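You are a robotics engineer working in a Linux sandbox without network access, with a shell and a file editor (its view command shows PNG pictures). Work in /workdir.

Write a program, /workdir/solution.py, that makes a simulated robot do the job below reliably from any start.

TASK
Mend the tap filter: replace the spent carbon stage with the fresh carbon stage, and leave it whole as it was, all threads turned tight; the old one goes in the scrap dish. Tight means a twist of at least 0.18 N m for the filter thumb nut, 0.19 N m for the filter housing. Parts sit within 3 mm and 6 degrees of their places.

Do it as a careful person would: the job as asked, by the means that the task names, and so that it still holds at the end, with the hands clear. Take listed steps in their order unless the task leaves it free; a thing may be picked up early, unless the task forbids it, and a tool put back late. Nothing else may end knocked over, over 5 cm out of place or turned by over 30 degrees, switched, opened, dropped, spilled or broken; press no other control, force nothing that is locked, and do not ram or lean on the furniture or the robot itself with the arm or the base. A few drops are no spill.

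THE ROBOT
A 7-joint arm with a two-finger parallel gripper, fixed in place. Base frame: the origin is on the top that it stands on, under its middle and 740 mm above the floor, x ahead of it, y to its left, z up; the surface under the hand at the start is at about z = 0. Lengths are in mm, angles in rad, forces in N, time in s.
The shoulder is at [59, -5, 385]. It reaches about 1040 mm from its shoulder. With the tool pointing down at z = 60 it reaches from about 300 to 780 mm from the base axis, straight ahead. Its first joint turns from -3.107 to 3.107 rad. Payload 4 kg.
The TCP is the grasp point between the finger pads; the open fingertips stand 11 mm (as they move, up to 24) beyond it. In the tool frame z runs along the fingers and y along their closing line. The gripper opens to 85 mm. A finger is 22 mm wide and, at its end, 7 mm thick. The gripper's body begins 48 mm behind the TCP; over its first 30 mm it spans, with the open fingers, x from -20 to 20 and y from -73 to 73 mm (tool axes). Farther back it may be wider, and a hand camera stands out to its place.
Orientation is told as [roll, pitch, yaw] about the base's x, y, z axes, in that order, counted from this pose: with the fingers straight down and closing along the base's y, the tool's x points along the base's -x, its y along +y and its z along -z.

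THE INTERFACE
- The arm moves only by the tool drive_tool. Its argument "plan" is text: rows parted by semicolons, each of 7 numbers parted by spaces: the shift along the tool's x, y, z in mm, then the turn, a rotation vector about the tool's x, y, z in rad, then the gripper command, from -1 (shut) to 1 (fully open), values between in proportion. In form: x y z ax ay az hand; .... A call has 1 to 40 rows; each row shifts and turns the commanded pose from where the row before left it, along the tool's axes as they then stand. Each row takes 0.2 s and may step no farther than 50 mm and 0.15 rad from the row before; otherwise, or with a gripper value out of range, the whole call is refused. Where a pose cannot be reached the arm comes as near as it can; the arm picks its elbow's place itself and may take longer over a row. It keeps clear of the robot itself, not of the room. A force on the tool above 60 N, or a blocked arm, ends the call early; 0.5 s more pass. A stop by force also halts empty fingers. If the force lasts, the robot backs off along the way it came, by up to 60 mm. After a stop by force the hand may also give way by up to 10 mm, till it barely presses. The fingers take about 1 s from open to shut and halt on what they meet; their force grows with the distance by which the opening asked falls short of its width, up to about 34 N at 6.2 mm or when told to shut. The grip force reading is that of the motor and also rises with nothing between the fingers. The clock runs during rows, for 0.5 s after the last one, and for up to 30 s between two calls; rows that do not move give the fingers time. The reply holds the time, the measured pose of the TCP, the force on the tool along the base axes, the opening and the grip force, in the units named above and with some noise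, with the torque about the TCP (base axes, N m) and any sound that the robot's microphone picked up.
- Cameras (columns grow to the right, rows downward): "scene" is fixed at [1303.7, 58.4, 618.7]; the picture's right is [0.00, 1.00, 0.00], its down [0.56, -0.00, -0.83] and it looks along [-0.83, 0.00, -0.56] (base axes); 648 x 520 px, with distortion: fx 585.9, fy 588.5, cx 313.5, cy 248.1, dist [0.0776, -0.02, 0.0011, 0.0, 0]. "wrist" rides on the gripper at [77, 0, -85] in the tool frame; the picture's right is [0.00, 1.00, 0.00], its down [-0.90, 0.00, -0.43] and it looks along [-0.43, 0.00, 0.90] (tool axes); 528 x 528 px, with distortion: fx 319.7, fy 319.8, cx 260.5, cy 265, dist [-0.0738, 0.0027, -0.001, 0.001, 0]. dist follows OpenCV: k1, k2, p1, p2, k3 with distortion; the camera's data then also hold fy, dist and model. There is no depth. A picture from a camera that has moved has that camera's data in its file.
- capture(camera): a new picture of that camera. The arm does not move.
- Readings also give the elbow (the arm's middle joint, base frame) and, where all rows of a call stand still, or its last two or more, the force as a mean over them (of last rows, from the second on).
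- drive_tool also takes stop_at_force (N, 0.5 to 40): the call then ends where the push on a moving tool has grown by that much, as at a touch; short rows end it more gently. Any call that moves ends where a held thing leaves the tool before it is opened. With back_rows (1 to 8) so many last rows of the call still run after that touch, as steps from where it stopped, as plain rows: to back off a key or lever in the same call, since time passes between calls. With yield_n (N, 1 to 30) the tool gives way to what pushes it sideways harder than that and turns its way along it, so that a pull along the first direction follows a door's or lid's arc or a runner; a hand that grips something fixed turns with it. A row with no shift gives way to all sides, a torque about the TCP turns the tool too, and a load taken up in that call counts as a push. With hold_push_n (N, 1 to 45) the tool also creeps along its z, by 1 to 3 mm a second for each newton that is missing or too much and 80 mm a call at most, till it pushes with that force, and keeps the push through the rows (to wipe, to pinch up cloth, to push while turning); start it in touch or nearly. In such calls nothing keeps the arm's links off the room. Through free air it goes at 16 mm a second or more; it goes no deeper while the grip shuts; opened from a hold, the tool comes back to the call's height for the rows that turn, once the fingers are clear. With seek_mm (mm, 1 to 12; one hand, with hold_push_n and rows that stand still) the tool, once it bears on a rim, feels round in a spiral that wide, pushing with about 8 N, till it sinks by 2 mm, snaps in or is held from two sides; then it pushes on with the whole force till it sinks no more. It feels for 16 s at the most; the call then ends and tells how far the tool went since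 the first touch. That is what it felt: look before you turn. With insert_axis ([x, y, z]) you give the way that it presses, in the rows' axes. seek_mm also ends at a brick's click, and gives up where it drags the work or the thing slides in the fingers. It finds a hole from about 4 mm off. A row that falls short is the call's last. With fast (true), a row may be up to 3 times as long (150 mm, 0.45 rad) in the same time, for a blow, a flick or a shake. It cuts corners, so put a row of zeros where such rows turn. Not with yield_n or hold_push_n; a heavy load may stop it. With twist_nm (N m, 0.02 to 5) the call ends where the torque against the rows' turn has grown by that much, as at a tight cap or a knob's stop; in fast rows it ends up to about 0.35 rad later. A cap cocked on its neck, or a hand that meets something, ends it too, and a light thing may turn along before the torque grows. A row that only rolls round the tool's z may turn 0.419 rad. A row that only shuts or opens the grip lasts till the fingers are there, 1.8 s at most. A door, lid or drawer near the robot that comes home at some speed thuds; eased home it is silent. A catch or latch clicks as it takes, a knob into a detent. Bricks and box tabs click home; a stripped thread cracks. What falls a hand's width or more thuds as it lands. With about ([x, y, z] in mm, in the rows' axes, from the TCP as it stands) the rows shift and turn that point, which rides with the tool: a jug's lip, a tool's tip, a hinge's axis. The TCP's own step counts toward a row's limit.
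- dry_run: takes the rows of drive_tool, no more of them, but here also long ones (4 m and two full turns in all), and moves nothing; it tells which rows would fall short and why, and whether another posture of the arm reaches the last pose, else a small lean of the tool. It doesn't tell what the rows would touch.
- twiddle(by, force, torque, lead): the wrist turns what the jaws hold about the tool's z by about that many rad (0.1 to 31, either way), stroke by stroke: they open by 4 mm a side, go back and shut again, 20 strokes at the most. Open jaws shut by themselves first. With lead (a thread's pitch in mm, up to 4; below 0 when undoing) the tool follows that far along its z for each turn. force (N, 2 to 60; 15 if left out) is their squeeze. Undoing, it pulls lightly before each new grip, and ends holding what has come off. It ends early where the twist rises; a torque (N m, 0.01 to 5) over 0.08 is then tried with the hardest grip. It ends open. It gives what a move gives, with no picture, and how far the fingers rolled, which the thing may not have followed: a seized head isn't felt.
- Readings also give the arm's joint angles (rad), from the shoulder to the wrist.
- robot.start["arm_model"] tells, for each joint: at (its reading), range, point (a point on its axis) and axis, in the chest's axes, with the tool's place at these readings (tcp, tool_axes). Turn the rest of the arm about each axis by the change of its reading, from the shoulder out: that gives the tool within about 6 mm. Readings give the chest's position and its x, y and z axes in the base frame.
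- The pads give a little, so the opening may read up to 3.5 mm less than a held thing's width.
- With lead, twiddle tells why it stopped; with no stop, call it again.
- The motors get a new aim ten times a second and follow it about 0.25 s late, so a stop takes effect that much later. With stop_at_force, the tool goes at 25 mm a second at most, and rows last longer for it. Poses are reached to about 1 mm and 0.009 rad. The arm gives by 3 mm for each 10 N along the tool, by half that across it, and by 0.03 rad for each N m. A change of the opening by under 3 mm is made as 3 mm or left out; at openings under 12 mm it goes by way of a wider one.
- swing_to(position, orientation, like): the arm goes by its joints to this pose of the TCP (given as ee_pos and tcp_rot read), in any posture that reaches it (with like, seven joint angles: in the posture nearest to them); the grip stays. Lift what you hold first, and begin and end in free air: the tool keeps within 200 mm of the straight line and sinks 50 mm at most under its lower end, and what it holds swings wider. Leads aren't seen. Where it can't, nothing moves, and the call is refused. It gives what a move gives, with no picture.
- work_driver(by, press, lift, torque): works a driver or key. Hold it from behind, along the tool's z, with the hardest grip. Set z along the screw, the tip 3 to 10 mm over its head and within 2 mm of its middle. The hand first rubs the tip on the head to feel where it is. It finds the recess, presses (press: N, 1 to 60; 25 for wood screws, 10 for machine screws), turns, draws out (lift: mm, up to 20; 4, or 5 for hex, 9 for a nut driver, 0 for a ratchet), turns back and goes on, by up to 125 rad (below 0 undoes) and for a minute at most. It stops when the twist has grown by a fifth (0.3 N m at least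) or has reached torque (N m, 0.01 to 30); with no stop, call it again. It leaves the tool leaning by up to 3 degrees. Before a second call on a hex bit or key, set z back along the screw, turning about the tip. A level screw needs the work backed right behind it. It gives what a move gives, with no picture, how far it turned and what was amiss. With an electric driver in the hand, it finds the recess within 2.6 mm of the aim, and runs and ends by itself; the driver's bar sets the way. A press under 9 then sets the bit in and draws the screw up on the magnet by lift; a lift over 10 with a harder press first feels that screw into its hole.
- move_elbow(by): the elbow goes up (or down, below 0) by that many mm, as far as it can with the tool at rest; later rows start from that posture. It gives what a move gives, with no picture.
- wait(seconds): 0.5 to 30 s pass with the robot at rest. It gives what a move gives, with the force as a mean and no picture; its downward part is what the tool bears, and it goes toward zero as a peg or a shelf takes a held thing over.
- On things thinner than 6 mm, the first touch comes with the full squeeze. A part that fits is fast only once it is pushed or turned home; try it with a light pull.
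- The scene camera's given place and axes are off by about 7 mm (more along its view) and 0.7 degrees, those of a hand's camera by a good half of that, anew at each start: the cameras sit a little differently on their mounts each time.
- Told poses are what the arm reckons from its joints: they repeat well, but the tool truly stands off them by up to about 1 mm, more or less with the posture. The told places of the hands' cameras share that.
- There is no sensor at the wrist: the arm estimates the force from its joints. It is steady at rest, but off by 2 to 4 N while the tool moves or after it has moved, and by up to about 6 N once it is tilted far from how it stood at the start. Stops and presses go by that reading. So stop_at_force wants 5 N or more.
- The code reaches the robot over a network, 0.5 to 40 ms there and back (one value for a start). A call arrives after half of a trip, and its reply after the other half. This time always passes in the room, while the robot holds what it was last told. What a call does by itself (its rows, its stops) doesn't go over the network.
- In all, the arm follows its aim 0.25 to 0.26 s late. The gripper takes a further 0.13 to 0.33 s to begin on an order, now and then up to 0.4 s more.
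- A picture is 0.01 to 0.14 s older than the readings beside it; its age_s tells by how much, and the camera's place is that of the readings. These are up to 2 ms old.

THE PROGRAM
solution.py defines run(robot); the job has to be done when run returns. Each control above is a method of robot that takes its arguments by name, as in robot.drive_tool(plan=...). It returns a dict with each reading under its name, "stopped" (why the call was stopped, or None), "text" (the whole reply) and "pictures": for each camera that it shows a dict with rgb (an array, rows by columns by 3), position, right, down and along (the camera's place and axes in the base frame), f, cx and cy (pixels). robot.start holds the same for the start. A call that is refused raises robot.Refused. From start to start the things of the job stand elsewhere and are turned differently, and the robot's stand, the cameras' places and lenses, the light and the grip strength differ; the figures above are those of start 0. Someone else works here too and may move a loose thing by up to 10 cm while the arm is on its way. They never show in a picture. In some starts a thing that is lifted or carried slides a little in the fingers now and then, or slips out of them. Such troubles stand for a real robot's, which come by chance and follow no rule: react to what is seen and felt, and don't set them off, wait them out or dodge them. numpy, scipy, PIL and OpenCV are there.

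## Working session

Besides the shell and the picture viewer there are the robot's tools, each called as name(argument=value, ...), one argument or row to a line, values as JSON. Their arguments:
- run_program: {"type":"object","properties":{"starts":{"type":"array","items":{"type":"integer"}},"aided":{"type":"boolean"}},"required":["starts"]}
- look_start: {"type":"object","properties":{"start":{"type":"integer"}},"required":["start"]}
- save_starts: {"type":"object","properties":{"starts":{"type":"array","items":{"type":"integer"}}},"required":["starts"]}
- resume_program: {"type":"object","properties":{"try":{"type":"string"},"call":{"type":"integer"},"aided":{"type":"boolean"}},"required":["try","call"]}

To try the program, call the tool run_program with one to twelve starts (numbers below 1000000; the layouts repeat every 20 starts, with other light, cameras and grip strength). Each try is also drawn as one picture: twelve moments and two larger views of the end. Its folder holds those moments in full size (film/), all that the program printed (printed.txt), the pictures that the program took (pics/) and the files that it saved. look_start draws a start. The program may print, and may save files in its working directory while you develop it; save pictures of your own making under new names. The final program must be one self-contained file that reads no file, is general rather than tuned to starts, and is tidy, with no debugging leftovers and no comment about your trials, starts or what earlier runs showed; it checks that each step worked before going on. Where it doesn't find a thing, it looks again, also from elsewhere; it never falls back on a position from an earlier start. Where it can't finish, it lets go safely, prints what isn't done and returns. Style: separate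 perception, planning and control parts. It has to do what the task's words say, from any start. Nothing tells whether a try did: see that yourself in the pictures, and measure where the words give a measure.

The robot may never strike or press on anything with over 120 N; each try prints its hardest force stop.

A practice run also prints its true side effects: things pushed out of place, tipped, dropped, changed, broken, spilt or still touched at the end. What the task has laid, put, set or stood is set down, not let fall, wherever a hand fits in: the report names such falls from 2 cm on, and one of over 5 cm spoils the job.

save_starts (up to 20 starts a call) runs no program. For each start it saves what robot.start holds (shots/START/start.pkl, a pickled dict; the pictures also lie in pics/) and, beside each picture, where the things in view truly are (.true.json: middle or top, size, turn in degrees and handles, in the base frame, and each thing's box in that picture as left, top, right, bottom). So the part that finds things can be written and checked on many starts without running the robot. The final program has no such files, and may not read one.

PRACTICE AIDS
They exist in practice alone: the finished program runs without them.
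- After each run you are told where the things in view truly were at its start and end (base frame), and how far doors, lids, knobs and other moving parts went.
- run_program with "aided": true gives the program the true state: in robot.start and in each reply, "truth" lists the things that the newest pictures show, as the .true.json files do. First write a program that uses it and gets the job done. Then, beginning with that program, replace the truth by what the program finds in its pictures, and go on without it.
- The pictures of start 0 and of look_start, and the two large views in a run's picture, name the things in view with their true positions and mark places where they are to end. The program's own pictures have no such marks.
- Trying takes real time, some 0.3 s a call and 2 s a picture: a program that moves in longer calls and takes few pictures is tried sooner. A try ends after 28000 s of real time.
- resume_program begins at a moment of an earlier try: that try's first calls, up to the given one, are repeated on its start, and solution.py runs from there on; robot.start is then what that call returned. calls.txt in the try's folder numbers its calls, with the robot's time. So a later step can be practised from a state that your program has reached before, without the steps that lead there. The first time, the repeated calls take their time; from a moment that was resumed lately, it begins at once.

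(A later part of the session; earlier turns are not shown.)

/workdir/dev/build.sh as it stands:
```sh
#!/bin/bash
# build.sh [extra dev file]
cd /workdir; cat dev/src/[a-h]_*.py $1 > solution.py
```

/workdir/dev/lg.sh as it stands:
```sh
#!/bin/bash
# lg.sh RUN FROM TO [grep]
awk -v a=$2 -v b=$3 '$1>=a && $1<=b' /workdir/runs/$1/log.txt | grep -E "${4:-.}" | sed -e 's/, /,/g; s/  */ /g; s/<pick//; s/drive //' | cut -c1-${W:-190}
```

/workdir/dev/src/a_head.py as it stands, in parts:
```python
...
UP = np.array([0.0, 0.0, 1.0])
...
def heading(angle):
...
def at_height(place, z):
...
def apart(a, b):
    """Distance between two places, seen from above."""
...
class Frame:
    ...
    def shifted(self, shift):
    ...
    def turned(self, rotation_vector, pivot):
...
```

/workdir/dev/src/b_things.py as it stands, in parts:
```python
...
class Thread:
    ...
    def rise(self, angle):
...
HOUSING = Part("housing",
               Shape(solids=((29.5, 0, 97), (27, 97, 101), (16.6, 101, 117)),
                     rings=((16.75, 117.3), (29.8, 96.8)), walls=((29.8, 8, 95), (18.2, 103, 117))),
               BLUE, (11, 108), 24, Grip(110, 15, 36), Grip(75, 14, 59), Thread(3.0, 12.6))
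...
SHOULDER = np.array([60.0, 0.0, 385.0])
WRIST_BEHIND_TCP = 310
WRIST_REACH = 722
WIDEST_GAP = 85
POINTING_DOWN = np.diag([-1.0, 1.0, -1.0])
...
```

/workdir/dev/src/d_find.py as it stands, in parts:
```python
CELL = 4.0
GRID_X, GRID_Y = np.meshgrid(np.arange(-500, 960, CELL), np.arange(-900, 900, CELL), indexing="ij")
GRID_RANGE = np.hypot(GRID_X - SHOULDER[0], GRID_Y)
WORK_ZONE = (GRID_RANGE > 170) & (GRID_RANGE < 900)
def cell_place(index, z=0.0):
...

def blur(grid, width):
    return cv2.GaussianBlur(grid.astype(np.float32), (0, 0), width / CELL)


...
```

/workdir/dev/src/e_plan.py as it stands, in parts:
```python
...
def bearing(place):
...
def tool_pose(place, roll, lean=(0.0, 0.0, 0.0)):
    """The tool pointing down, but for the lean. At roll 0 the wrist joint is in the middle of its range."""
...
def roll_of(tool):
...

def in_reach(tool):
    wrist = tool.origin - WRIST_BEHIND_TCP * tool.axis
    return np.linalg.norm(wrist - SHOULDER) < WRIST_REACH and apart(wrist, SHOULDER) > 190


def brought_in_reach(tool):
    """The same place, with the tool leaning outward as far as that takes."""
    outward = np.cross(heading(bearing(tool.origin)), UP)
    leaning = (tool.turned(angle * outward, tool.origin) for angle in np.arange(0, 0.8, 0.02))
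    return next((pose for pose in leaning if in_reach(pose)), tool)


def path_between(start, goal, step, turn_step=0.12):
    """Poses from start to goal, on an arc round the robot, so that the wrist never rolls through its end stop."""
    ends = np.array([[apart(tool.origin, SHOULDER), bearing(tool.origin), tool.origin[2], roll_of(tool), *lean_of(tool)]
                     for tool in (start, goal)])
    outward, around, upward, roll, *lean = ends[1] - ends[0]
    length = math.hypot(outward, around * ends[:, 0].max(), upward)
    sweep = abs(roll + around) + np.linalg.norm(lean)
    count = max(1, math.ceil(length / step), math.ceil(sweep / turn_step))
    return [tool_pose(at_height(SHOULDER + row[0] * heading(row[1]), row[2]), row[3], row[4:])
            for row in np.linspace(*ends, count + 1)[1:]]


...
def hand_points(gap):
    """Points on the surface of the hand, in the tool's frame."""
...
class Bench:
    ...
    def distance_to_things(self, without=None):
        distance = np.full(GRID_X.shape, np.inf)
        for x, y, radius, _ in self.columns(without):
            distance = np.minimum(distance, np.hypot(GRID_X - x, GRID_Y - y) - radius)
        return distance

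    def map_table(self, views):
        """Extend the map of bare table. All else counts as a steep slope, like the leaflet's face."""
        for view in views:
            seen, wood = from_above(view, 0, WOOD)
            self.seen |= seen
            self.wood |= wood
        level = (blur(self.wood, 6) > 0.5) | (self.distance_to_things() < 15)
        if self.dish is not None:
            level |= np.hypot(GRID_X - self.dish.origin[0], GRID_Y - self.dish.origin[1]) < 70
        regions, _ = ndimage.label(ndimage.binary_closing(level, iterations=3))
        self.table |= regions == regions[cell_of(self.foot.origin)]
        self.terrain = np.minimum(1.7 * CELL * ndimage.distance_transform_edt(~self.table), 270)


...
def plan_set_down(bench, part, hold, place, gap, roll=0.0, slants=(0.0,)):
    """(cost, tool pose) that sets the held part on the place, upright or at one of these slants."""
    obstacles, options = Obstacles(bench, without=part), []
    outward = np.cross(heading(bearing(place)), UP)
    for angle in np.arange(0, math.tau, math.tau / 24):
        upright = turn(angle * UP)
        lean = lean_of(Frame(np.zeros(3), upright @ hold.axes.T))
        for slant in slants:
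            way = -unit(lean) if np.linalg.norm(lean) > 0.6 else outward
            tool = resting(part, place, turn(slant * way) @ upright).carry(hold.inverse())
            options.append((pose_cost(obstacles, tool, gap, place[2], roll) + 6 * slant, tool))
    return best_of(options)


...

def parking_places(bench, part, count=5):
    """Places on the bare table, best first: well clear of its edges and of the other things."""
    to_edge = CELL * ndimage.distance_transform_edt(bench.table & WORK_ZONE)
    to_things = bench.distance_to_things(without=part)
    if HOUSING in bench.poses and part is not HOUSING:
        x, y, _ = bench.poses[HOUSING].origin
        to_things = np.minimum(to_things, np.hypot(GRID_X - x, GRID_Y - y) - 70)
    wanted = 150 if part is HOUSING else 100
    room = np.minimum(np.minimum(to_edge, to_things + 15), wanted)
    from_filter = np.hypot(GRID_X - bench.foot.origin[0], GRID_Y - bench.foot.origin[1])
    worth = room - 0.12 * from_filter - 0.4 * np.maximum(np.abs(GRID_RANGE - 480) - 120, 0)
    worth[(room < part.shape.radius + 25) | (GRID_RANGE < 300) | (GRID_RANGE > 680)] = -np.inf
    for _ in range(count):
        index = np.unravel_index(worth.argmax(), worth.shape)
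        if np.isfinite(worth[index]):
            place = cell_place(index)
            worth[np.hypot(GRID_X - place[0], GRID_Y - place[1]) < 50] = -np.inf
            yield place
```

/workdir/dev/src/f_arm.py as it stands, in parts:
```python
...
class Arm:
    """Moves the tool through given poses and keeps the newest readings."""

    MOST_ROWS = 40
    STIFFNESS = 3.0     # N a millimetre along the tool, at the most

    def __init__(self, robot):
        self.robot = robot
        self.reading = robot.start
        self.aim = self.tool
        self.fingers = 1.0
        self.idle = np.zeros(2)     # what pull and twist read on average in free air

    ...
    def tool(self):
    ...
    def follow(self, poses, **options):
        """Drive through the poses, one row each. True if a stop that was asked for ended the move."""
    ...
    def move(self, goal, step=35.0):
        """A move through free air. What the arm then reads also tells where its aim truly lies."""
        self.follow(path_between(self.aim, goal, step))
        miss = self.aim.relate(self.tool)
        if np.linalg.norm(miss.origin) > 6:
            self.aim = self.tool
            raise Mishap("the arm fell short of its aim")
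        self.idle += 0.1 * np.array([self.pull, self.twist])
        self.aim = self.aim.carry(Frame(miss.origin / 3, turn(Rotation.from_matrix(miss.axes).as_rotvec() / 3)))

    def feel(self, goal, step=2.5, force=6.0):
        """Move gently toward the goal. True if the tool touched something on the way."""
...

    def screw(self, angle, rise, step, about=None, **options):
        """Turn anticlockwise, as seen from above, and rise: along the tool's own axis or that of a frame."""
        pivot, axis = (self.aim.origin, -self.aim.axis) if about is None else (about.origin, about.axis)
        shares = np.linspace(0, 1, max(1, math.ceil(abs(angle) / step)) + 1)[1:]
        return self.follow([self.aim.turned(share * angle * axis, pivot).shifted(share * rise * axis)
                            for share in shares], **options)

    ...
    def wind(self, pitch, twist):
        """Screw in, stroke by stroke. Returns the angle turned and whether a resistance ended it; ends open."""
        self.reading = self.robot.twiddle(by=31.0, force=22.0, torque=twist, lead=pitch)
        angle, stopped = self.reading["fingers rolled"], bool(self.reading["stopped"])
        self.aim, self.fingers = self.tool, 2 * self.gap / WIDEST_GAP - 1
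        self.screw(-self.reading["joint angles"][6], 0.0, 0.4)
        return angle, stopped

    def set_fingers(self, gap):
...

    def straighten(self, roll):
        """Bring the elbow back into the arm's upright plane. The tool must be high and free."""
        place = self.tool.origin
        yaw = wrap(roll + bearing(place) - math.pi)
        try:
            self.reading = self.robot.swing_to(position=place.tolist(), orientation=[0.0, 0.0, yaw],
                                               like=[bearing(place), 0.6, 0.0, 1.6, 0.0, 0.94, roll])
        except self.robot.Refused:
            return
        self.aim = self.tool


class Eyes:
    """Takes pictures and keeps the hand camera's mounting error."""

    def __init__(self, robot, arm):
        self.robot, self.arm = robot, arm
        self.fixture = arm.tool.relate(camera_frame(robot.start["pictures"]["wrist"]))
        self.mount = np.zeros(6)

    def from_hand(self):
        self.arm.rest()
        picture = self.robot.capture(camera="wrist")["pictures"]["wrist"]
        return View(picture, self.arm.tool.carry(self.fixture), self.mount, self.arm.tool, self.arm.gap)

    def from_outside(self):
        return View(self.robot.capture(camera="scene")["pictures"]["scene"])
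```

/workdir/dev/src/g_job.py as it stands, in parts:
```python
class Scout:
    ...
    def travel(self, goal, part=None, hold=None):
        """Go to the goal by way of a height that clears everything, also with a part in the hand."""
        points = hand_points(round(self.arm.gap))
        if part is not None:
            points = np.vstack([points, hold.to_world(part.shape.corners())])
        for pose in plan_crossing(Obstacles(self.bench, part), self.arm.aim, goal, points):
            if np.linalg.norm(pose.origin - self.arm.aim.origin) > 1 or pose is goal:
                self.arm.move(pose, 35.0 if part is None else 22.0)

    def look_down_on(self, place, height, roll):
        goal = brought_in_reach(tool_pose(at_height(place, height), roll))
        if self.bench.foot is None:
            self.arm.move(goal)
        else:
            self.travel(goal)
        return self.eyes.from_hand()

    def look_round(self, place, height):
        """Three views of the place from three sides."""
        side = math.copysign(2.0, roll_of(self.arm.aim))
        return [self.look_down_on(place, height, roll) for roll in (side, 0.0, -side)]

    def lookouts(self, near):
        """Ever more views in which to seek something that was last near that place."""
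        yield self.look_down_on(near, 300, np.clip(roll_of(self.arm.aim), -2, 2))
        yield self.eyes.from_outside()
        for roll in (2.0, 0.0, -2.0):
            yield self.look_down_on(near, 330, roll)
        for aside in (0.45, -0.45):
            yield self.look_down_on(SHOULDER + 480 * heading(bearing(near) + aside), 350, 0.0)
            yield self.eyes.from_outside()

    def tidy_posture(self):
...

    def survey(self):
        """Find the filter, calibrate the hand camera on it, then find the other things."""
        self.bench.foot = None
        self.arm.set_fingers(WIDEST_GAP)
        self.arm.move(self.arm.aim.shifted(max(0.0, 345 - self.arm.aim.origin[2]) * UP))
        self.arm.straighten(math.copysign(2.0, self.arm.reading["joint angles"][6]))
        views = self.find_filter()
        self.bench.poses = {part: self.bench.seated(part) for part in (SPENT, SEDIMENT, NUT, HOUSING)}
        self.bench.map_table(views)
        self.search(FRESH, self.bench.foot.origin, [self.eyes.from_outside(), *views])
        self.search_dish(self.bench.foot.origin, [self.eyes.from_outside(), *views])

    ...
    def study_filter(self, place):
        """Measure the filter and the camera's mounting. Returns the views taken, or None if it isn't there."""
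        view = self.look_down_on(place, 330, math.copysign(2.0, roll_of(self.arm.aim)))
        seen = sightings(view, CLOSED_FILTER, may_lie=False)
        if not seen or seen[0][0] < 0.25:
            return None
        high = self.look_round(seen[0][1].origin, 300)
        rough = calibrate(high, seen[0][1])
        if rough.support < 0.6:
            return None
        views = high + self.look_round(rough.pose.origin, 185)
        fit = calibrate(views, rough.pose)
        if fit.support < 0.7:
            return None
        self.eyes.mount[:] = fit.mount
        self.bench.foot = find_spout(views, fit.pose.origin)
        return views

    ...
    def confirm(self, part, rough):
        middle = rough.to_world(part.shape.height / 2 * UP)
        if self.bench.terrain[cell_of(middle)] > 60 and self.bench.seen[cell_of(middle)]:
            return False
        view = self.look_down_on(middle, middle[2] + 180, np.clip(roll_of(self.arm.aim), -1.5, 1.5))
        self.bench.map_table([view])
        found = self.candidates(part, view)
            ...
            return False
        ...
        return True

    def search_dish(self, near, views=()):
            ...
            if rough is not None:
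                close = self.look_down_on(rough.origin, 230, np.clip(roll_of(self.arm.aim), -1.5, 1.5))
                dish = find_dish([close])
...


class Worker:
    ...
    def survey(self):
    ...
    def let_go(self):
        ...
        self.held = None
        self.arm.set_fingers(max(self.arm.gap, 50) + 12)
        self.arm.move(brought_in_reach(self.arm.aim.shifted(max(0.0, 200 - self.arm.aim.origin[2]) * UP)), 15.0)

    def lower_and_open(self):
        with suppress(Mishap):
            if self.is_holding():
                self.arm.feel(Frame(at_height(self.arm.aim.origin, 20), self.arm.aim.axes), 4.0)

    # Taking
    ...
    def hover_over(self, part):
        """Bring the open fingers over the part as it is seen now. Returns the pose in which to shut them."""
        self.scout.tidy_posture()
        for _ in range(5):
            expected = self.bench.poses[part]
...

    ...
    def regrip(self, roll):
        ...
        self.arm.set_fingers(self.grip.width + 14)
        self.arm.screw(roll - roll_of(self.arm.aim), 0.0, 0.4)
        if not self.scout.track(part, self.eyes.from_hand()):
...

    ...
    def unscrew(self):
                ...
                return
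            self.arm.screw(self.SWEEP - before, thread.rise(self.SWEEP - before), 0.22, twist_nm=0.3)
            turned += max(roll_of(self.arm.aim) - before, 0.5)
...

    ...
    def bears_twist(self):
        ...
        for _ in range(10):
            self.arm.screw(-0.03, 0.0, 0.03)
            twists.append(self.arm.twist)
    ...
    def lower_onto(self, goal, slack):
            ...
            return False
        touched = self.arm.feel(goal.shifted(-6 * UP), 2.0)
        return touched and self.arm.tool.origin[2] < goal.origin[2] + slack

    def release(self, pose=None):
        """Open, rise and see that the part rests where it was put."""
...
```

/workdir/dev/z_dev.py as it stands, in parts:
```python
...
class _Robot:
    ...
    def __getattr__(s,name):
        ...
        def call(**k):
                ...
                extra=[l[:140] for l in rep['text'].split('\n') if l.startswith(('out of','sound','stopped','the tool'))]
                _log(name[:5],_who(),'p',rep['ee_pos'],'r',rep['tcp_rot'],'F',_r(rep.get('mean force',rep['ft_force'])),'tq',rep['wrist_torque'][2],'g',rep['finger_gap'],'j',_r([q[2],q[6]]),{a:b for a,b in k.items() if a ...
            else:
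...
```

```bash
cd /workdir && python3 - <<'EOF'
from dev.ed import sub, cut
F='f_arm.py'; G='g_job.py'; P='e_plan.py'; B='b_things.py'
sub(B,"WRIST_REACH = 722\n","WRIST_REACH = (265, 722)\n")
cut(P,'def in_reach(','def path_between(','''def in_reach(tool):
    wrist = tool.origin - WRIST_BEHIND_TCP * tool.axis
    return WRIST_REACH[0] < np.linalg.norm(wrist - SHOULDER) < WRIST_REACH[1] and apart(wrist, SHOULDER) > 190


def outward_lean(place):
    """The axis about which a tool at that place turns to point away from the robot."""
    return np.cross(heading(bearing(place)), UP)


def brought_in_reach(tool):
    """The same place, with the tool leaning outward or inward as far as that takes."""
    angles = sorted(0.02 * np.arange(-25, 40), key=abs)
    leaning = (tool.turned(angle * outward_lean(tool.origin), tool.origin) for angle in angles)
    return next((pose for pose in leaning if in_reach(pose)), tool)


''')
sub(P,'''    outward = np.cross(heading(bearing(place)), UP)
    for angle in np.arange(0, math.tau, math.tau / 24):
        upright''','''    easing = math.copysign(1.0, apart(place, SHOULDER) - 450) * outward_lean(place)
    for angle in np.arange(0, math.tau, math.tau / 24):
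        upright''')
sub(P,"> 0.6 else outward\n","> 0.6 else easing\n")
cut(P,'def parking_places(',None,'''def best_places(worth, count, spacing):
    """The cells of the highest worth, one after the other and that far apart."""
    worth = worth.copy()
    for _ in range(count):
        index = np.unravel_index(worth.argmax(), worth.shape)
        if np.isfinite(worth[index]):
            worth[distance_from(cell_place(index)) < spacing] = -np.inf
            yield cell_place(index)


def parking_places(bench, part):
    """Places on the bare table, best first: well clear of its edges and of the other things."""
    to_things = bench.distance_to_things(without=part)
    if HOUSING in bench.poses and part is not HOUSING:
        to_things = np.minimum(to_things, distance_from(bench.poses[HOUSING].origin) - 70)
    room = np.minimum(np.minimum(bench.distance_to_edge(), to_things + 15), 150 if part is HOUSING else 100)
    worth = room - 0.12 * distance_from(bench.foot.origin) - 0.4 * np.maximum(np.abs(GRID_RANGE - 480) - 120, 0)
    worth[(room < part.shape.radius + 25) | (GRID_RANGE < 300) | (GRID_RANGE > 680)] = -np.inf
    return best_places(worth, 5, 50)


def vantage_places(bench, near):
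    """Places around that one from which to look. They lie well within the table, which may end at a wall."""
    worth = -distance_from(near)
    worth[(worth > -170) | (bench.distance_to_edge() < 115) | (GRID_RANGE < 300) | (GRID_RANGE > 680)] = -np.inf
    return best_places(worth, 3, 200)


''')
sub(P,"np.minimum(distance, np.hypot(GRID_X - x, GRID_Y - y) - radius)\n        return distance\n","np.minimum(distance, distance_from((x, y)) - radius)\n        return distance\n\n    def distance_to_edge(self):\n        return CELL * ndimage.distance_transform_edt(self.table & WORK_ZONE)\n")
sub(P,"np.hypot(GRID_X - self.dish.origin[0], GRID_Y - self.dish.origin[1]) < 70","distance_from(self.dish.origin) < 70")
sub('d_find.py','''def blur(grid, width):''','''def distance_from(place):
    return np.hypot(GRID_X - place[0], GRID_Y - place[1])


def blur(grid, width):''')
# arm
sub(F,"    STIFFNESS = 3.0 ","    ROLL_STEP = 0.22    # faster rolls swing the elbow far out\n    STIFFNESS = 3.0 ")
sub(F,'''        self.follow(path_between(self.aim, goal, step))
        miss''','''        if abs(self.reading["joint angles"][2]) > 0.8:
            self.reading = self.robot.move_elbow(by=400)
        self.follow(path_between(self.aim, goal, step))
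        miss''')
sub(F,"def screw(self, angle, rise, step, about=None, **options):","def screw(self, angle, rise=0.0, step=ROLL_STEP, about=None, **options):")
sub(F,'''        self.screw(-self.reading["joint angles"][6], 0.0, 0.4)
        return angle, stopped
''','''        self.unwind()
        return angle, stopped

    def unwind(self):
        """Roll the wrist away from its end stop, near which the tool's pose doesn't tell on which side that is."""
        self.screw(-0.4 * self.reading["joint angles"][6])
''')
cut(F,'''
    def straighten(self, roll):''','''

class Eyes''','')
# scout
sub(G,'''        points = hand_points(round(self.arm.gap))
        if part is not None:''','''        if self.bench.foot is None:
            return self.arm.move(goal)
        points = hand_points(round(self.arm.gap))
        if part is not None:''')
cut(G,'''    def look_down_on(''','''    def look_round(''','''    def look_down_on(self, place, height, roll=None):
        roll = np.clip(roll_of(self.arm.aim), -2, 2) if roll is None else roll
        self.travel(brought_in_reach(tool_pose(at_height(place, height), roll)))
        return self.eyes.from_hand()

''')
cut(G,'''        yield self.look_down_on(near, 300,''','''    def survey(self):
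        """Find''','''        yield self.look_down_on(near, 310)
        yield self.eyes.from_outside()
        for roll in (2.0, 0.0, -2.0):
            yield self.look_down_on(near, 330, roll)
        for place in vantage_places(self.bench, near):
            yield self.look_down_on(place, 350, 0.0)
            yield self.eyes.from_outside()

''')
sub(G,'''        self.arm.move(self.arm.aim.shifted(max(0.0, 345 - self.arm.aim.origin[2]) * UP))
        self.arm.straighten(math.copysign(2.0, self.arm.reading["joint angles"][6]))
''','''        self.arm.move(self.arm.aim.shifted(max(0.0, 345 - self.arm.aim.origin[2]) * UP))
        self.arm.unwind()
''')
sub(G,"self.look_down_on(place, 330, math.copysign(2.0, roll_of(self.arm.aim)))","self.look_down_on(place, 330)")
sub(G,"middle[2] + 180, np.clip(roll_of(self.arm.aim), -1.5, 1.5))","middle[2] + 180)")
sub(G,"rough.origin, 230, np.clip(roll_of(self.arm.aim), -1.5, 1.5))","rough.origin, 230)")
sub(G,"        self.scout.tidy_posture()\n","")
sub(G,"self.arm.screw(roll - roll_of(self.arm.aim), 0.0, 0.4)","self.arm.screw(roll - roll_of(self.arm.aim))")
sub(G,"thread.rise(self.SWEEP - before), 0.22, twist_nm=0.3)","thread.rise(self.SWEEP - before), twist_nm=0.35)")
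sub(G,"self.arm.screw(-0.03, 0.0, 0.03)","self.arm.screw(-0.03)")
sub(G,'''        touched = self.arm.feel(goal.shifted(-6 * UP), 2.0)
        return touched and self.arm.tool.origin[2] < goal.origin[2] + slack
''','''        touched = self.arm.feel(goal.shifted(-6 * UP), 2.0)
        above = self.arm.tool.origin[2] - goal.origin[2]
        return above < slack and (touched or above > -3)
''')
sub(G,'''        self.arm.set_fingers(max(self.arm.gap, 50) + 12)
        self.arm.move(brought_in_reach(self.arm.aim.shifted(max(0.0, 200 - self.arm.aim.origin[2]) * UP)), 15.0)
''','''        with suppress(Mishap):
            self.arm.set_fingers(max(self.arm.gap, 50) + 12)
            self.arm.move(brought_in_reach(self.arm.aim.shifted(max(0.0, 200 - self.arm.aim.origin[2]) * UP)), 15.0)
''')
EOF
grep -n "straighten\|tidy_posture\|swing_to" dev/src/*; sed -i "s/'j',_r(\[q\[2\],q\[6\]\])/'j',_r([q[2],q[6]])/" dev/z_dev.py; dev/build.sh dev/z_dev.py && python3 -c "import solution"
```

```text
(no output)
```

```bash
cd /workdir && sed -i 's/self.screw(-0.4 \* self.reading/self.screw(-0.5 * self.reading/' dev/src/f_arm.py && dev/build.sh dev/z_dev.py && python3 -c "import solution"
```

```text
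(no output)
```

run_program(
  starts=[5,6,7,8,12,13,14,15,16,17,18,19],
  aided=true,
)

```text
start 5: the program ran to its end; ended at 892 s after 529 calls; force stops 0; side effects: none; picture: runs/022_start5/film.png
truly, at the start (base frame, mm): filter foot middle [416.0, 183.0, 62.0], turned -175.0 degrees; mineral stage middle [417.0, 205.0, 36.0], turned -175.0 degrees; fresh carbon stage middle [268.0, 337.0, 12.0], turned 63.0 degrees; sediment stage middle [417.0, 205.0, 84.0], turned -175.0 degrees; filter thumb nut middle [417.0, 205.0, 103.0], turned -175.0 degrees; filter housing middle [417.0, 205.0, 83.0], turned -175.0 degrees; spent carbon stage middle [417.0, 205.0, 60.0], turned -175.0 degrees; filter scrap top [189.0, 194.0, 5.0], turned -180.0 degrees; scrap dish middle [189.0, 194.0, 13.0], turned -180.0 degrees
truly, at the end (base frame, mm): filter foot middle [416.0, 184.0, 62.0], turned -174.0 degrees; mineral stage middle [418.0, 206.0, 36.0], turned -174.0 degrees; fresh carbon stage middle [418.0, 207.0, 60.0], turned 93.0 degrees; sediment stage middle [418.0, 207.0, 84.0], turned 180.0 degrees; filter thumb nut middle [418.0, 206.0, 103.0], turned -29.0 degrees; filter housing middle [418.0, 206.0, 83.0], turned -116.0 degrees; spent carbon stage middle [189.0, 193.0, 17.0], turned 170.0 degrees; filter scrap top [189.0, 194.0, 5.0], turned -180.0 degrees; leaflet middle [381.0, -86.0, 133.0], turned -168.0 degrees; scrap dish middle [189.0, 194.0, 13.0], turned -180.0 degrees
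[454 753s] Housing: it has slid in the fingers.
[529 892s] The filter is mended.

start 6: the program ran to its end; ended at 868 s after 513 calls; force stops 0; side effects: none; picture: runs/022_start6/film.png
truly, at the start (base frame, mm): filter foot middle [496.0, 72.0, 62.0], turned 104.0 degrees; mineral stage middle [519.0, 74.0, 36.0], turned 104.0 degrees; fresh carbon stage middle [667.0, 234.0, 12.0], turned -37.0 degrees; sediment stage middle [519.0, 74.0, 84.0], turned 104.0 degrees; filter thumb nut middle [519.0, 74.0, 103.0], turned 104.0 degrees; filter housing middle [519.0, 74.0, 83.0], turned 104.0 degrees; spent carbon stage middle [519.0, 74.0, 60.0], turned 104.0 degrees; filter scrap top [704.0, 406.0, 5.0], turned 25.0 degrees; leaflet middle [361.0, 345.0, 133.0], turned 48.0 degrees
truly, at the end (base frame, mm): filter foot middle [496.0, 72.0, 62.0], turned 104.0 degrees; mineral stage middle [519.0, 74.0, 36.0], turned 104.0 degrees; fresh carbon stage middle [519.0, 74.0, 60.0], turned -68.0 degrees; sediment stage middle [518.0, 74.0, 84.0], turned 105.0 degrees; filter housing middle [519.0, 74.0, 83.0], turned 124.0 degrees; spent carbon stage middle [704.0, 404.0, 17.0], turned -165.0 degrees; filter scrap top [704.0, 406.0, 5.0], turned 25.0 degrees; leaflet middle [361.0, 345.0, 133.0], turned 48.0 degrees
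[382 519s] Thumb nut: it has slid in the fingers.
[513 868s] The filter is mended.

start 7: the program ran to its end; ended at 1120 s after 675 calls; force stops 0; side effects: none; picture: runs/022_start7/film.png
truly, at the start (base frame, mm): filter foot middle [624.0, -163.0, 62.0], turned 150.0 degrees; mineral stage middle [639.0, -145.0, 36.0], turned 150.0 degrees; fresh carbon stage middle [371.0, -364.0, 12.0], turned 68.0 degrees; sediment stage middle [639.0, -145.0, 84.0], turned 150.0 degrees; filter housing middle [639.0, -145.0, 83.0], turned 150.0 degrees; spent carbon stage middle [639.0, -145.0, 60.0], turned 150.0 degrees; filter scrap top [328.0, -212.0, 5.0], turned -25.0 degrees; scrap dish middle [328.0, -212.0, 13.0], turned -25.0 degrees
truly, at the end (base frame, mm): filter foot middle [625.0, -163.0, 62.0], turned 150.0 degrees; mineral stage middle [639.0, -144.0, 36.0], turned 150.0 degrees; fresh carbon stage middle [640.0, -145.0, 60.0], turned -179.0 degrees; sediment stage middle [640.0, -145.0, 84.0], turned 108.0 degrees; filter housing middle [639.0, -145.0, 83.0], turned 22.0 degrees; spent carbon stage middle [328.0, -211.0, 17.0], turned 0.0 degrees; filter scrap top [328.0, -212.0, 5.0], turned -25.0 degrees; scrap dish middle [328.0, -212.0, 13.0], turned -25.0 degrees
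[478 812s] Housing: stopped in row 7: the held thing left the tool; the commanded pose is now the measured one.
[502 841s] Housing: there is no free place to set it down.
[528 871s] Housing: there is no free place to set it down.
[580 945s] Housing: stopped in row 6: the held thing left the tool; the commanded pose is now the measured one.
[675 1120s] The filter is mended.

start 8: the program ran to its end; ended at 1003 s after 603 calls; force stops 0; side effects: none; picture: runs/022_start8/film.png
truly, at the start (base frame, mm): filter foot middle [667.0, -272.0, 62.0], turned 63.0 degrees; mineral stage middle [686.0, -286.0, 36.0], turned 63.0 degrees; fresh carbon stage middle [505.0, -161.0, 12.0], turned -39.0 degrees; sediment stage middle [686.0, -286.0, 84.0], turned 63.0 degrees; filter thumb nut middle [686.0, -286.0, 103.0], turned 63.0 degrees; filter housing middle [686.0, -286.0, 83.0], turned 63.0 degrees; spent carbon stage middle [686.0, -286.0, 60.0], turned 63.0 degrees; filter scrap top [495.0, -17.0, 5.0], turned -145.0 degrees; scrap dish middle [495.0, -17.0, 13.0], turned -145.0 degrees; leaflet middle [279.0, -300.0, 133.0], turned 152.0 degrees
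truly, at the end (base frame, mm): filter foot middle [667.0, -273.0, 62.0], turned 64.0 degrees; mineral stage middle [686.0, -286.0, 36.0], turned 64.0 degrees; fresh carbon stage middle [687.0, -287.0, 60.0], turned -175.0 degrees; sediment stage middle [686.0, -286.0, 84.0], turned 63.0 degrees; filter thumb nut middle [686.0, -287.0, 103.0], turned 63.0 degrees; filter housing middle [686.0, -287.0, 83.0], turned 94.0 degrees; spent carbon stage middle [497.0, -16.0, 17.0], turned 64.0 degrees; filter scrap top [495.0, -17.0, 5.0], turned -145.0 degrees
[124 170s] Housing: there is no free place to set it down.
[603 1003s] The filter is mended.

start 12: the program ran to its end; ended at 892 s after 533 calls; force stops 0; side effects: none; picture: runs/022_start12/film.png
truly, at the start (base frame, mm): filter foot middle [523.0, 226.0, 62.0], turned -7.0 degrees; mineral stage middle [516.0, 205.0, 36.0], turned -7.0 degrees; fresh carbon stage middle [713.0, 83.0, 12.0], turned 40.0 degrees; sediment stage middle [516.0, 205.0, 84.0], turned -7.0 degrees; filter thumb nut middle [516.0, 205.0, 103.0], turned -7.0 degrees; filter housing middle [516.0, 205.0, 83.0], turned -7.0 degrees; spent carbon stage middle [516.0, 205.0, 60.0], turned -7.0 degrees; filter scrap top [738.0, 275.0, 5.0], turned -24.0 degrees
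truly, at the end (base frame, mm): filter foot middle [520.0, 226.0, 62.0], turned -7.0 degrees; mineral stage middle [515.0, 205.0, 36.0], turned -7.0 degrees; fresh carbon stage middle [515.0, 204.0, 60.0], turned -49.0 degrees; sediment stage middle [514.0, 204.0, 84.0], turned -64.0 degrees; filter thumb nut middle [514.0, 204.0, 103.0], turned 101.0 degrees; filter housing middle [514.0, 204.0, 83.0], turned 52.0 degrees; spent carbon stage middle [739.0, 275.0, 17.0], turned 112.0 degrees; filter scrap top [738.0, 275.0, 5.0], turned -24.0 degrees; scrap dish middle [738.0, 275.0, 13.0], turned -24.0 degrees
[533 892s] The filter is mended.

start 13: the program ran to its end; ended at 1703 s after 1507 calls; force stops 0; side effects: filter housing on the floor; picture: runs/022_start13/film.png
truly, at the start (base frame, mm): filter foot middle [356.0, 336.0, 62.0], turned 86.0 degrees; mineral stage middle [378.0, 331.0, 36.0], turned 86.0 degrees; fresh carbon stage middle [548.0, 445.0, 12.0], turned -3.0 degrees; sediment stage middle [378.0, 331.0, 84.0], turned 86.0 degrees; filter thumb nut middle [378.0, 331.0, 103.0], turned 86.0 degrees; filter housing middle [378.0, 331.0, 83.0], turned 86.0 degrees; spent carbon stage middle [378.0, 331.0, 60.0], turned 86.0 degrees; filter scrap top [531.0, 613.0, 5.0], turned 11.0 degrees
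truly, at the end (base frame, mm): filter foot middle [357.0, 335.0, 62.0], turned 85.0 degrees; mineral stage middle [379.0, 330.0, 36.0], turned 85.0 degrees; fresh carbon stage middle [548.0, 445.0, 12.0], turned -3.0 degrees; sediment stage middle [379.0, 330.0, 84.0], turned 85.0 degrees; filter thumb nut middle [379.0, 330.0, 103.0], turned 85.0 degrees; spent carbon stage middle [379.0, 330.0, 60.0], turned 85.0 degrees; filter scrap top [531.0, 613.0, 5.0], turned 11.0 degrees
[100 139s] Housing: stopped in row 8: the held thing left the tool; the commanded pose is now the measured one.
[372 440s] Housing: the housing is nowhere to be seen.
[605 699s] Housing: the housing is nowhere to be seen.
[828 944s] Housing: the housing is nowhere to be seen.
[1038 1182s] Housing: the housing is nowhere to be seen.
[1277 1449s] Housing: the housing is nowhere to be seen.
[1503 1700s] Housing: the housing is nowhere to be seen.
[1505 1702s] Stopped: too many mishaps with the housing.
[1505 1702s] Not done: take off the housing; take off the thumb nut; take off the sediment stage; put the spent stage in the dish; put the fresh stage in; put the sediment stage back; screw the thumb nut tight; screw the housing tight; take the hand away.

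start 14: the program ran to its end; ended at 825 s after 486 calls; force stops 0; side effects: none; picture: runs/022_start14/film.png
truly, at the start (base frame, mm): filter foot middle [424.0, 273.0, 62.0], turned -46.0 degrees; mineral stage middle [406.0, 260.0, 36.0], turned -46.0 degrees; fresh carbon stage middle [681.0, 137.0, 12.0], turned 12.0 degrees; sediment stage middle [406.0, 260.0, 84.0], turned -46.0 degrees; filter thumb nut middle [406.0, 260.0, 103.0], turned -46.0 degrees; filter housing middle [406.0, 260.0, 83.0], turned -46.0 degrees; spent carbon stage middle [406.0, 260.0, 60.0], turned -46.0 degrees; filter scrap top [729.0, 283.0, 5.0], turned 10.0 degrees; scrap dish middle [729.0, 283.0, 13.0], turned 10.0 degrees; leaflet middle [615.0, 555.0, 133.0], turned -1.0 degrees
truly, at the end (base frame, mm): filter foot middle [423.0, 271.0, 62.0], turned -43.0 degrees; mineral stage middle [405.0, 257.0, 36.0], turned -43.0 degrees; fresh carbon stage middle [405.0, 256.0, 60.0], turned -33.0 degrees; sediment stage middle [406.0, 257.0, 84.0], turned -44.0 degrees; filter thumb nut middle [405.0, 256.0, 103.0], turned -34.0 degrees; filter housing middle [405.0, 256.0, 83.0], turned -31.0 degrees; spent carbon stage middle [728.0, 282.0, 17.0], turned 15.0 degrees; filter scrap top [729.0, 283.0, 5.0], turned 10.0 degrees; leaflet middle [615.0, 555.0, 133.0], turned -1.0 degrees
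[486 825s] The filter is mended.

start 15: the program ran to its end; ended at 847 s after 492 calls; force stops 0; side effects: none; picture: runs/022_start15/film.png
truly, at the start (base frame, mm): filter foot middle [112.0, -569.0, 62.0], turned 89.0 degrees; mineral stage middle [135.0, -573.0, 36.0], turned 89.0 degrees; fresh carbon stage middle [250.0, -332.0, 12.0], turned 8.0 degrees; sediment stage middle [135.0, -573.0, 84.0], turned 89.0 degrees; filter thumb nut middle [135.0, -573.0, 103.0], turned 89.0 degrees; filter housing middle [135.0, -573.0, 83.0], turned 89.0 degrees; spent carbon stage middle [135.0, -573.0, 60.0], turned 89.0 degrees; filter scrap top [47.0, -247.0, 5.0], turned 81.0 degrees; leaflet middle [-165.0, -509.0, 133.0], turned 83.0 degrees; scrap dish middle [47.0, -247.0, 13.0], turned 81.0 degrees
truly, at the end (base frame, mm): filter foot middle [112.0, -570.0, 62.0], turned 89.0 degrees; mineral stage middle [134.0, -573.0, 36.0], turned 89.0 degrees; fresh carbon stage middle [135.0, -574.0, 60.0], turned 38.0 degrees; sediment stage middle [134.0, -574.0, 84.0], turned 89.0 degrees; filter thumb nut middle [135.0, -573.0, 103.0], turned -133.0 degrees; filter housing middle [135.0, -573.0, 83.0], turned 132.0 degrees; spent carbon stage middle [48.0, -249.0, 17.0], turned 59.0 degrees; filter scrap top [47.0, -247.0, 5.0], turned 81.0 degrees; leaflet middle [-165.0, -509.0, 133.0], turned 83.0 degrees
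[492 847s] The filter is mended.

start 16: the program ran to its end; ended at 470 s after 367 calls; force stops 0; side effects: none; picture: runs/022_start16/film.png
truly, at the start (base frame, mm): filter foot middle [669.0, -253.0, 62.0], turned -119.0 degrees; mineral stage middle [651.0, -239.0, 36.0], turned -119.0 degrees; fresh carbon stage middle [509.0, -148.0, 12.0], turned 100.0 degrees; sediment stage middle [651.0, -239.0, 84.0], turned -119.0 degrees; filter thumb nut middle [651.0, -239.0, 103.0], turned -119.0 degrees; filter housing middle [651.0, -239.0, 83.0], turned -119.0 degrees; spent carbon stage middle [651.0, -239.0, 60.0], turned -119.0 degrees; filter scrap top [321.0, -233.0, 5.0], turned 170.0 degrees; leaflet middle [386.0, -544.0, 133.0], turned -159.0 degrees; scrap dish middle [321.0, -233.0, 13.0], turned 170.0 degrees
truly, at the end (base frame, mm): filter foot middle [670.0, -253.0, 62.0], turned -118.0 degrees; mineral stage middle [651.0, -239.0, 36.0], turned -118.0 degrees; fresh carbon stage middle [466.0, -157.0, 12.0], turned 54.0 degrees; sediment stage middle [651.0, -239.0, 84.0], turned -118.0 degrees; filter thumb nut middle [651.0, -239.0, 103.0], turned -118.0 degrees; filter housing middle [602.0, -145.0, 30.0], turned -49.0 degrees; spent carbon stage middle [651.0, -239.0, 60.0], turned -118.0 degrees; filter scrap top [321.0, -233.0, 5.0], turned 170.0 degrees; scrap dish middle [321.0, -233.0, 13.0], turned 170.0 degrees
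[102 147s] Housing: stopped in row 11: the held thing left the tool; the commanded pose is now the measured one.
[153 209s] Housing: the fingers find no way to it.
[195 260s] Housing: the fingers find no way to it.
[237 309s] Housing: the fingers find no way to it.
[279 358s] Housing: the fingers find no way to it.
[321 411s] Housing: the fingers find no way to it.
[363 466s] Housing: the fingers find no way to it.
[365 469s] Stopped: too many mishaps with the housing.
[365 469s] Not done: take off the housing; take off the thumb nut; take off the sediment stage; put the spent stage in the dish; put the fresh stage in; put the sediment stage back; screw the thumb nut tight; screw the housing tight; take the hand away.

start 17: the program ran to its end; ended at 845 s after 486 calls; force stops 0; side effects: none; picture: runs/022_start17/film.png
truly, at the start (base frame, mm): filter foot middle [302.0, 373.0, 62.0], turned 54.0 degrees; mineral stage middle [318.0, 356.0, 36.0], turned 54.0 degrees; fresh carbon stage middle [408.0, 462.0, 12.0], turned -162.0 degrees; sediment stage middle [318.0, 356.0, 84.0], turned 54.0 degrees; filter housing middle [318.0, 356.0, 83.0], turned 54.0 degrees; spent carbon stage middle [318.0, 356.0, 60.0], turned 54.0 degrees; filter scrap top [553.0, 597.0, 5.0], turned 21.0 degrees
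truly, at the end (base frame, mm): filter foot middle [303.0, 370.0, 62.0], turned 50.0 degrees; mineral stage middle [318.0, 353.0, 36.0], turned 50.0 degrees; fresh carbon stage middle [318.0, 352.0, 60.0], turned 123.0 degrees; sediment stage middle [318.0, 352.0, 84.0], turned 49.0 degrees; filter housing middle [318.0, 353.0, 83.0], turned 98.0 degrees; spent carbon stage middle [554.0, 597.0, 17.0], turned 167.0 degrees; filter scrap top [553.0, 597.0, 5.0], turned 21.0 degrees; leaflet middle [268.0, 686.0, 133.0], turned 53.0 degrees
[486 845s] The filter is mended.

start 18: the program ran to its end; ended at 878 s after 520 calls; force stops 0; side effects: none; picture: runs/022_start18/film.png
truly, at the start (base frame, mm): filter foot middle [470.0, 292.0, 62.0], turned -30.0 degrees; mineral stage middle [456.0, 274.0, 36.0], turned -30.0 degrees; fresh carbon stage middle [669.0, 301.0, 12.0], turned -130.0 degrees; sediment stage middle [456.0, 274.0, 84.0], turned -30.0 degrees; filter thumb nut middle [456.0, 274.0, 103.0], turned -30.0 degrees; filter housing middle [456.0, 274.0, 83.0], turned -30.0 degrees; spent carbon stage middle [456.0, 274.0, 60.0], turned -30.0 degrees; filter scrap top [700.0, 119.0, 5.0], turned -33.0 degrees
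truly, at the end (base frame, mm): filter foot middle [470.0, 291.0, 62.0], turned -30.0 degrees; mineral stage middle [456.0, 273.0, 36.0], turned -30.0 degrees; fresh carbon stage middle [455.0, 273.0, 60.0], turned 80.0 degrees; sediment stage middle [456.0, 273.0, 84.0], turned -30.0 degrees; filter housing middle [456.0, 273.0, 83.0], turned 15.0 degrees; spent carbon stage middle [701.0, 119.0, 17.0], turned 90.0 degrees; filter scrap top [700.0, 119.0, 5.0], turned -33.0 degrees; leaflet middle [601.0, 588.0, 133.0], turned -8.0 degrees; scrap dish middle [700.0, 119.0, 13.0], turned -33.0 degrees
[362 496s] Sediment stage: it has slid in the fingers.
[520 878s] The filter is mended.

start 19: the program ran to its end; ended at 876 s after 513 calls; force stops 0; side effects: none; picture: runs/022_start19/film.png
truly, at the start (base frame, mm): filter foot middle [525.0, -354.0, 62.0], turned 106.0 degrees; mineral stage middle [547.0, -351.0, 36.0], turned 106.0 degrees; fresh carbon stage middle [434.0, -225.0, 12.0], turned 12.0 degrees; sediment stage middle [547.0, -351.0, 84.0], turned 106.0 degrees; filter thumb nut middle [547.0, -351.0, 103.0], turned 106.0 degrees; filter housing middle [547.0, -351.0, 83.0], turned 106.0 degrees; spent carbon stage middle [547.0, -351.0, 60.0], turned 106.0 degrees; filter scrap top [564.0, -38.0, 5.0], turned 171.0 degrees; leaflet middle [229.0, -409.0, 133.0], turned 132.0 degrees
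truly, at the end (base frame, mm): filter foot middle [525.0, -355.0, 62.0], turned 107.0 degrees; mineral stage middle [547.0, -352.0, 36.0], turned 106.0 degrees; fresh carbon stage middle [548.0, -352.0, 60.0], turned 43.0 degrees; sediment stage middle [547.0, -352.0, 84.0], turned 112.0 degrees; filter thumb nut middle [547.0, -351.0, 103.0], turned 0.0 degrees; filter housing middle [547.0, -351.0, 83.0], turned 167.0 degrees; spent carbon stage middle [563.0, -36.0, 17.0], turned 151.0 degrees; filter scrap top [564.0, -38.0, 5.0], turned 171.0 degrees; leaflet middle [229.0, -409.0, 133.0], turned 132.0 degrees; scrap dish middle [564.0, -38.0, 13.0], turned 171.0 degrees
[446 749s] Housing: stopped in row 7: the held thing left the tool; the commanded pose is now the measured one.
[513 876s] The filter is mended.
```

```bash
cd /workdir && cp solution.py dev/sol_022.py; for a in "13 92 112" "16 94 118"; do set -- $a; echo == $1; W=200 dev/lg.sh 022_start$1 $2 $3 | grep -v "PIC\|wait rest\|strain" | sed 's/ax \[0.0,0.0,1.0\]//; s/ tq [-0-9.]*//; s/ j \[[^]]*\]//'; done
```

```text
== 13
 92 125.4 move<travel<put_aside p [377.7,330.4,269.4] r [0.0,-0.002,-0.639] F [-0.3,0.8,-0.9] g 35.3 
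 93 129.4 move<travel<put_aside p [568.2,272.3,268.6] r [0.002,0.002,-2.614] F [0.6,-1.0,-2.4] g 35.3 
 94 131.2 move<travel<put_aside p [568.2,272.6,150.3] r [0.0,0.0,-2.614] F [-0.7,1.0,-1.0] g 35.3 
 96 132.2 fit_held housing slid=False 0.54 [0.0,0.0,125.0] ax [0.0,0.0,-1.0] was [0.0,0.0,125.0] T [568.0,271.0,77.0] tilt 0 yaw -3.0 TH [-0.5,1.0,131.4]
 97 133.5 feel<lower_onto<put_aside p [567.5,271.6,136.9] r [0.0,0.0,-2.614] F [-0.6,0.2,-0.9] g 35.3 {'stop_at_force': 7.0}
 98 135.3 feel<lower_onto<put_aside p [568.0,272.3,131.0] r [0.0,-0.002,-2.615] F [-1.4,-0.9,0.5] g 35.3 {'stop_at_force': 6.0} stopped in row 6: the force on the tool changed b
 98 135.3 lower_onto False goal [568.0,272.0,125.0] at [568.0,272.3,131.0]
 99 137.3 move<travel<put_aside p [567.9,272.0,268.9] r [0.0,0.0,-2.615] F [0.4,0.5,-3.8] g 35.3 
 100 139.3 move<travel<put_aside p [447.3,167.7,269.1] r [-0.003,0.007,-2.805] F [0.7,0.3,-0.8] g 0.0 stopped in row 8: the held thing left the tool; the commanded pose is now t
 100 139.3 PRINT Housing: stopped in row 8: the held thing left the tool; the commanded pose is now the measured one.
 102 142.1 set_fingers<let_go<<module> p [447.3,167.5,268.9] r [-0.004,0.003,-2.803] F [0.4,0.3,-0.6] g 61.6 
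 103 142.8 move<let_go<<module> p [447.3,167.5,268.9] r [-0.004,0.003,-2.803] F [0.4,0.2,-0.6] g 61.6 
 104 143.7 move<travel<look_down_on p [446.8,167.3,310.1] r [-0.004,0.003,-2.805] F [0.0,0.1,-1.3] g 61.6 
 105 144.4 move<travel<look_down_on p [446.9,167.3,309.7] r [-0.004,0.003,-2.803] F [-0.1,0.2,-1.1] g 61.6 
 107 145.4 candidates housing 0.46 [239.8,401.3,28.5] ax [0.944,-0.331,-0.0]; 0.40 [415.0,449.4,28.5] ax [-0.678,-0.735,-0.0]; 0.40 [260.5,297.5,28.5] ax [0.746,0.666,0.0] T [758.0,439.0,-710.0] tilt 
 108 149.4 move<travel<look_down_on p [295.1,381.9,208.2] r [0.0,-0.002,-2.196] F [-0.9,0.1,-1.1] g 61.6 
 109 150.9 move<travel<look_down_on p [294.9,381.8,207.9] r [0.0,-0.002,-2.196] F [-0.7,-1.0,-0.9] g 61.6 
 111 151.9 candidates housing 0.35 [322.8,197.4,28.5] ax [0.674,0.739,0.0]; 0.29 [289.0,241.2,28.5] ax [0.944,0.33,0.0]; 0.29 [502.7,272.8,28.5] ax [-0.999,0.048,0.0] T [758.0,439.0,-710.0] tilt 90 ya
 112 154.2 move<travel<look_down_on p [375.1,406.9,207.5] r [-0.002,-0.006,-2.3] F [-0.7,-1.2,-1.8] g 61.6 
== 16
 94 133.3 set_fingers<regrip<unscrew p [651.9,-238.5,154.1] r [0.002,0.002,1.056] F [-1.3,-0.2,0.1] g 35.6 
 97 139.0 screw<unscrew p [651.9,-238.0,157.2] r [0.0,0.0,-1.825] F [1.7,1.5,-0.8] g 35.2 {'twist_nm': 0.35}
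 100 143.2 move<lift_off_rod p [651.2,-238.5,251.0] r [0.0,0.0,-1.825] F [-0.1,0.1,-2.5] g 35.2 
 101 144.3 move<travel<put_aside p [651.2,-238.8,269.1] r [0.0,0.0,-1.827] F [0.4,0.9,-1.9] g 35.2 
 102 147.1 move<travel<put_aside p [640.2,-40.1,268.6] r [0.002,0.004,3.14] F [-0.6,-0.4,-0.9] g 0.0 stopped in row 11: the held thing left the tool; the commanded pose is now t
 102 147.1 PRINT Housing: stopped in row 11: the held thing left the tool; the commanded pose is now the measured one.
 104 149.9 set_fingers<let_go<<module> p [640.2,-40.2,268.6] r [0.002,0.002,3.14] F [-0.2,-0.4,-0.8] g 62.0 
 105 150.6 move<let_go<<module> p [640.2,-40.2,268.6] r [0.002,0.002,3.14] F [-0.2,-0.4,-0.8] g 62.0 
 106 151.5 move<travel<look_down_on p [640.6,-40.4,310.4] r [0.002,0.004,3.14] F [0.7,0.9,-0.7] g 62.0 
 107 152.3 move<travel<look_down_on p [640.5,-40.3,310.1] r [0.002,0.002,3.14] F [0.7,1.0,-0.7] g 62.0 
 109 153.3 candidates housing 0.88 [645.3,-107.1,28.5] ax [-0.753,-0.657,-0.0]; 0.47 [664.7,-143.3,28.5] ax [-0.968,-0.252,0.0]; 0.45 [668.0,-176.8,28.5] ax [-0.999,-0.035,0.0] T [602.0,-145.0,30.0] t
 110 156.3 move<travel<look_down_on p [600.9,-145.1,208.8] r [-0.004,-0.004,2.946] F [-1.1,0.9,0.5] g 62.0 
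 111 157.1 move<travel<look_down_on p [601.0,-145.0,208.7] r [-0.002,-0.004,2.948] F [-0.7,1.0,0.6] g 62.0 
 113 158.1 candidates housing 0.84 [645.6,-106.8,28.5] ax [-0.754,-0.657,-0.0]; 0.47 [662.8,-134.7,28.5] ax [-0.938,-0.347,0.0]; 0.42 [672.1,-181.0,28.5] ax [-0.997,0.073,0.0] T [602.0,-145.0,30.0] ti
 114 161.4 move<travel<look_down_on p [645.3,-106.1,310.2] r [0.004,-0.004,3.03] F [-0.3,0.0,0.1] g 62.0 
 115 162.2 move<travel<look_down_on p [646.2,-106.8,310.5] r [0.004,-0.002,3.03] F [-0.6,0.2,0.2] g 62.0 
 117 163.2 candidates housing 0.88 [645.8,-106.9,28.5] ax [-0.754,-0.657,-0.0]; 0.42 [672.6,-180.0,28.5] ax [-0.998,0.057,0.0]; 0.41 [664.4,-138.9,28.5] ax [-0.956,-0.294,0.0] T [602.0,-145.0,30.0] ti
 118 166.2 move<travel<look_down_on p [601.6,-145.7,208.5] r [0.002,0.004,2.95] F [0.9,0.5,1.2] g 62.0 
```

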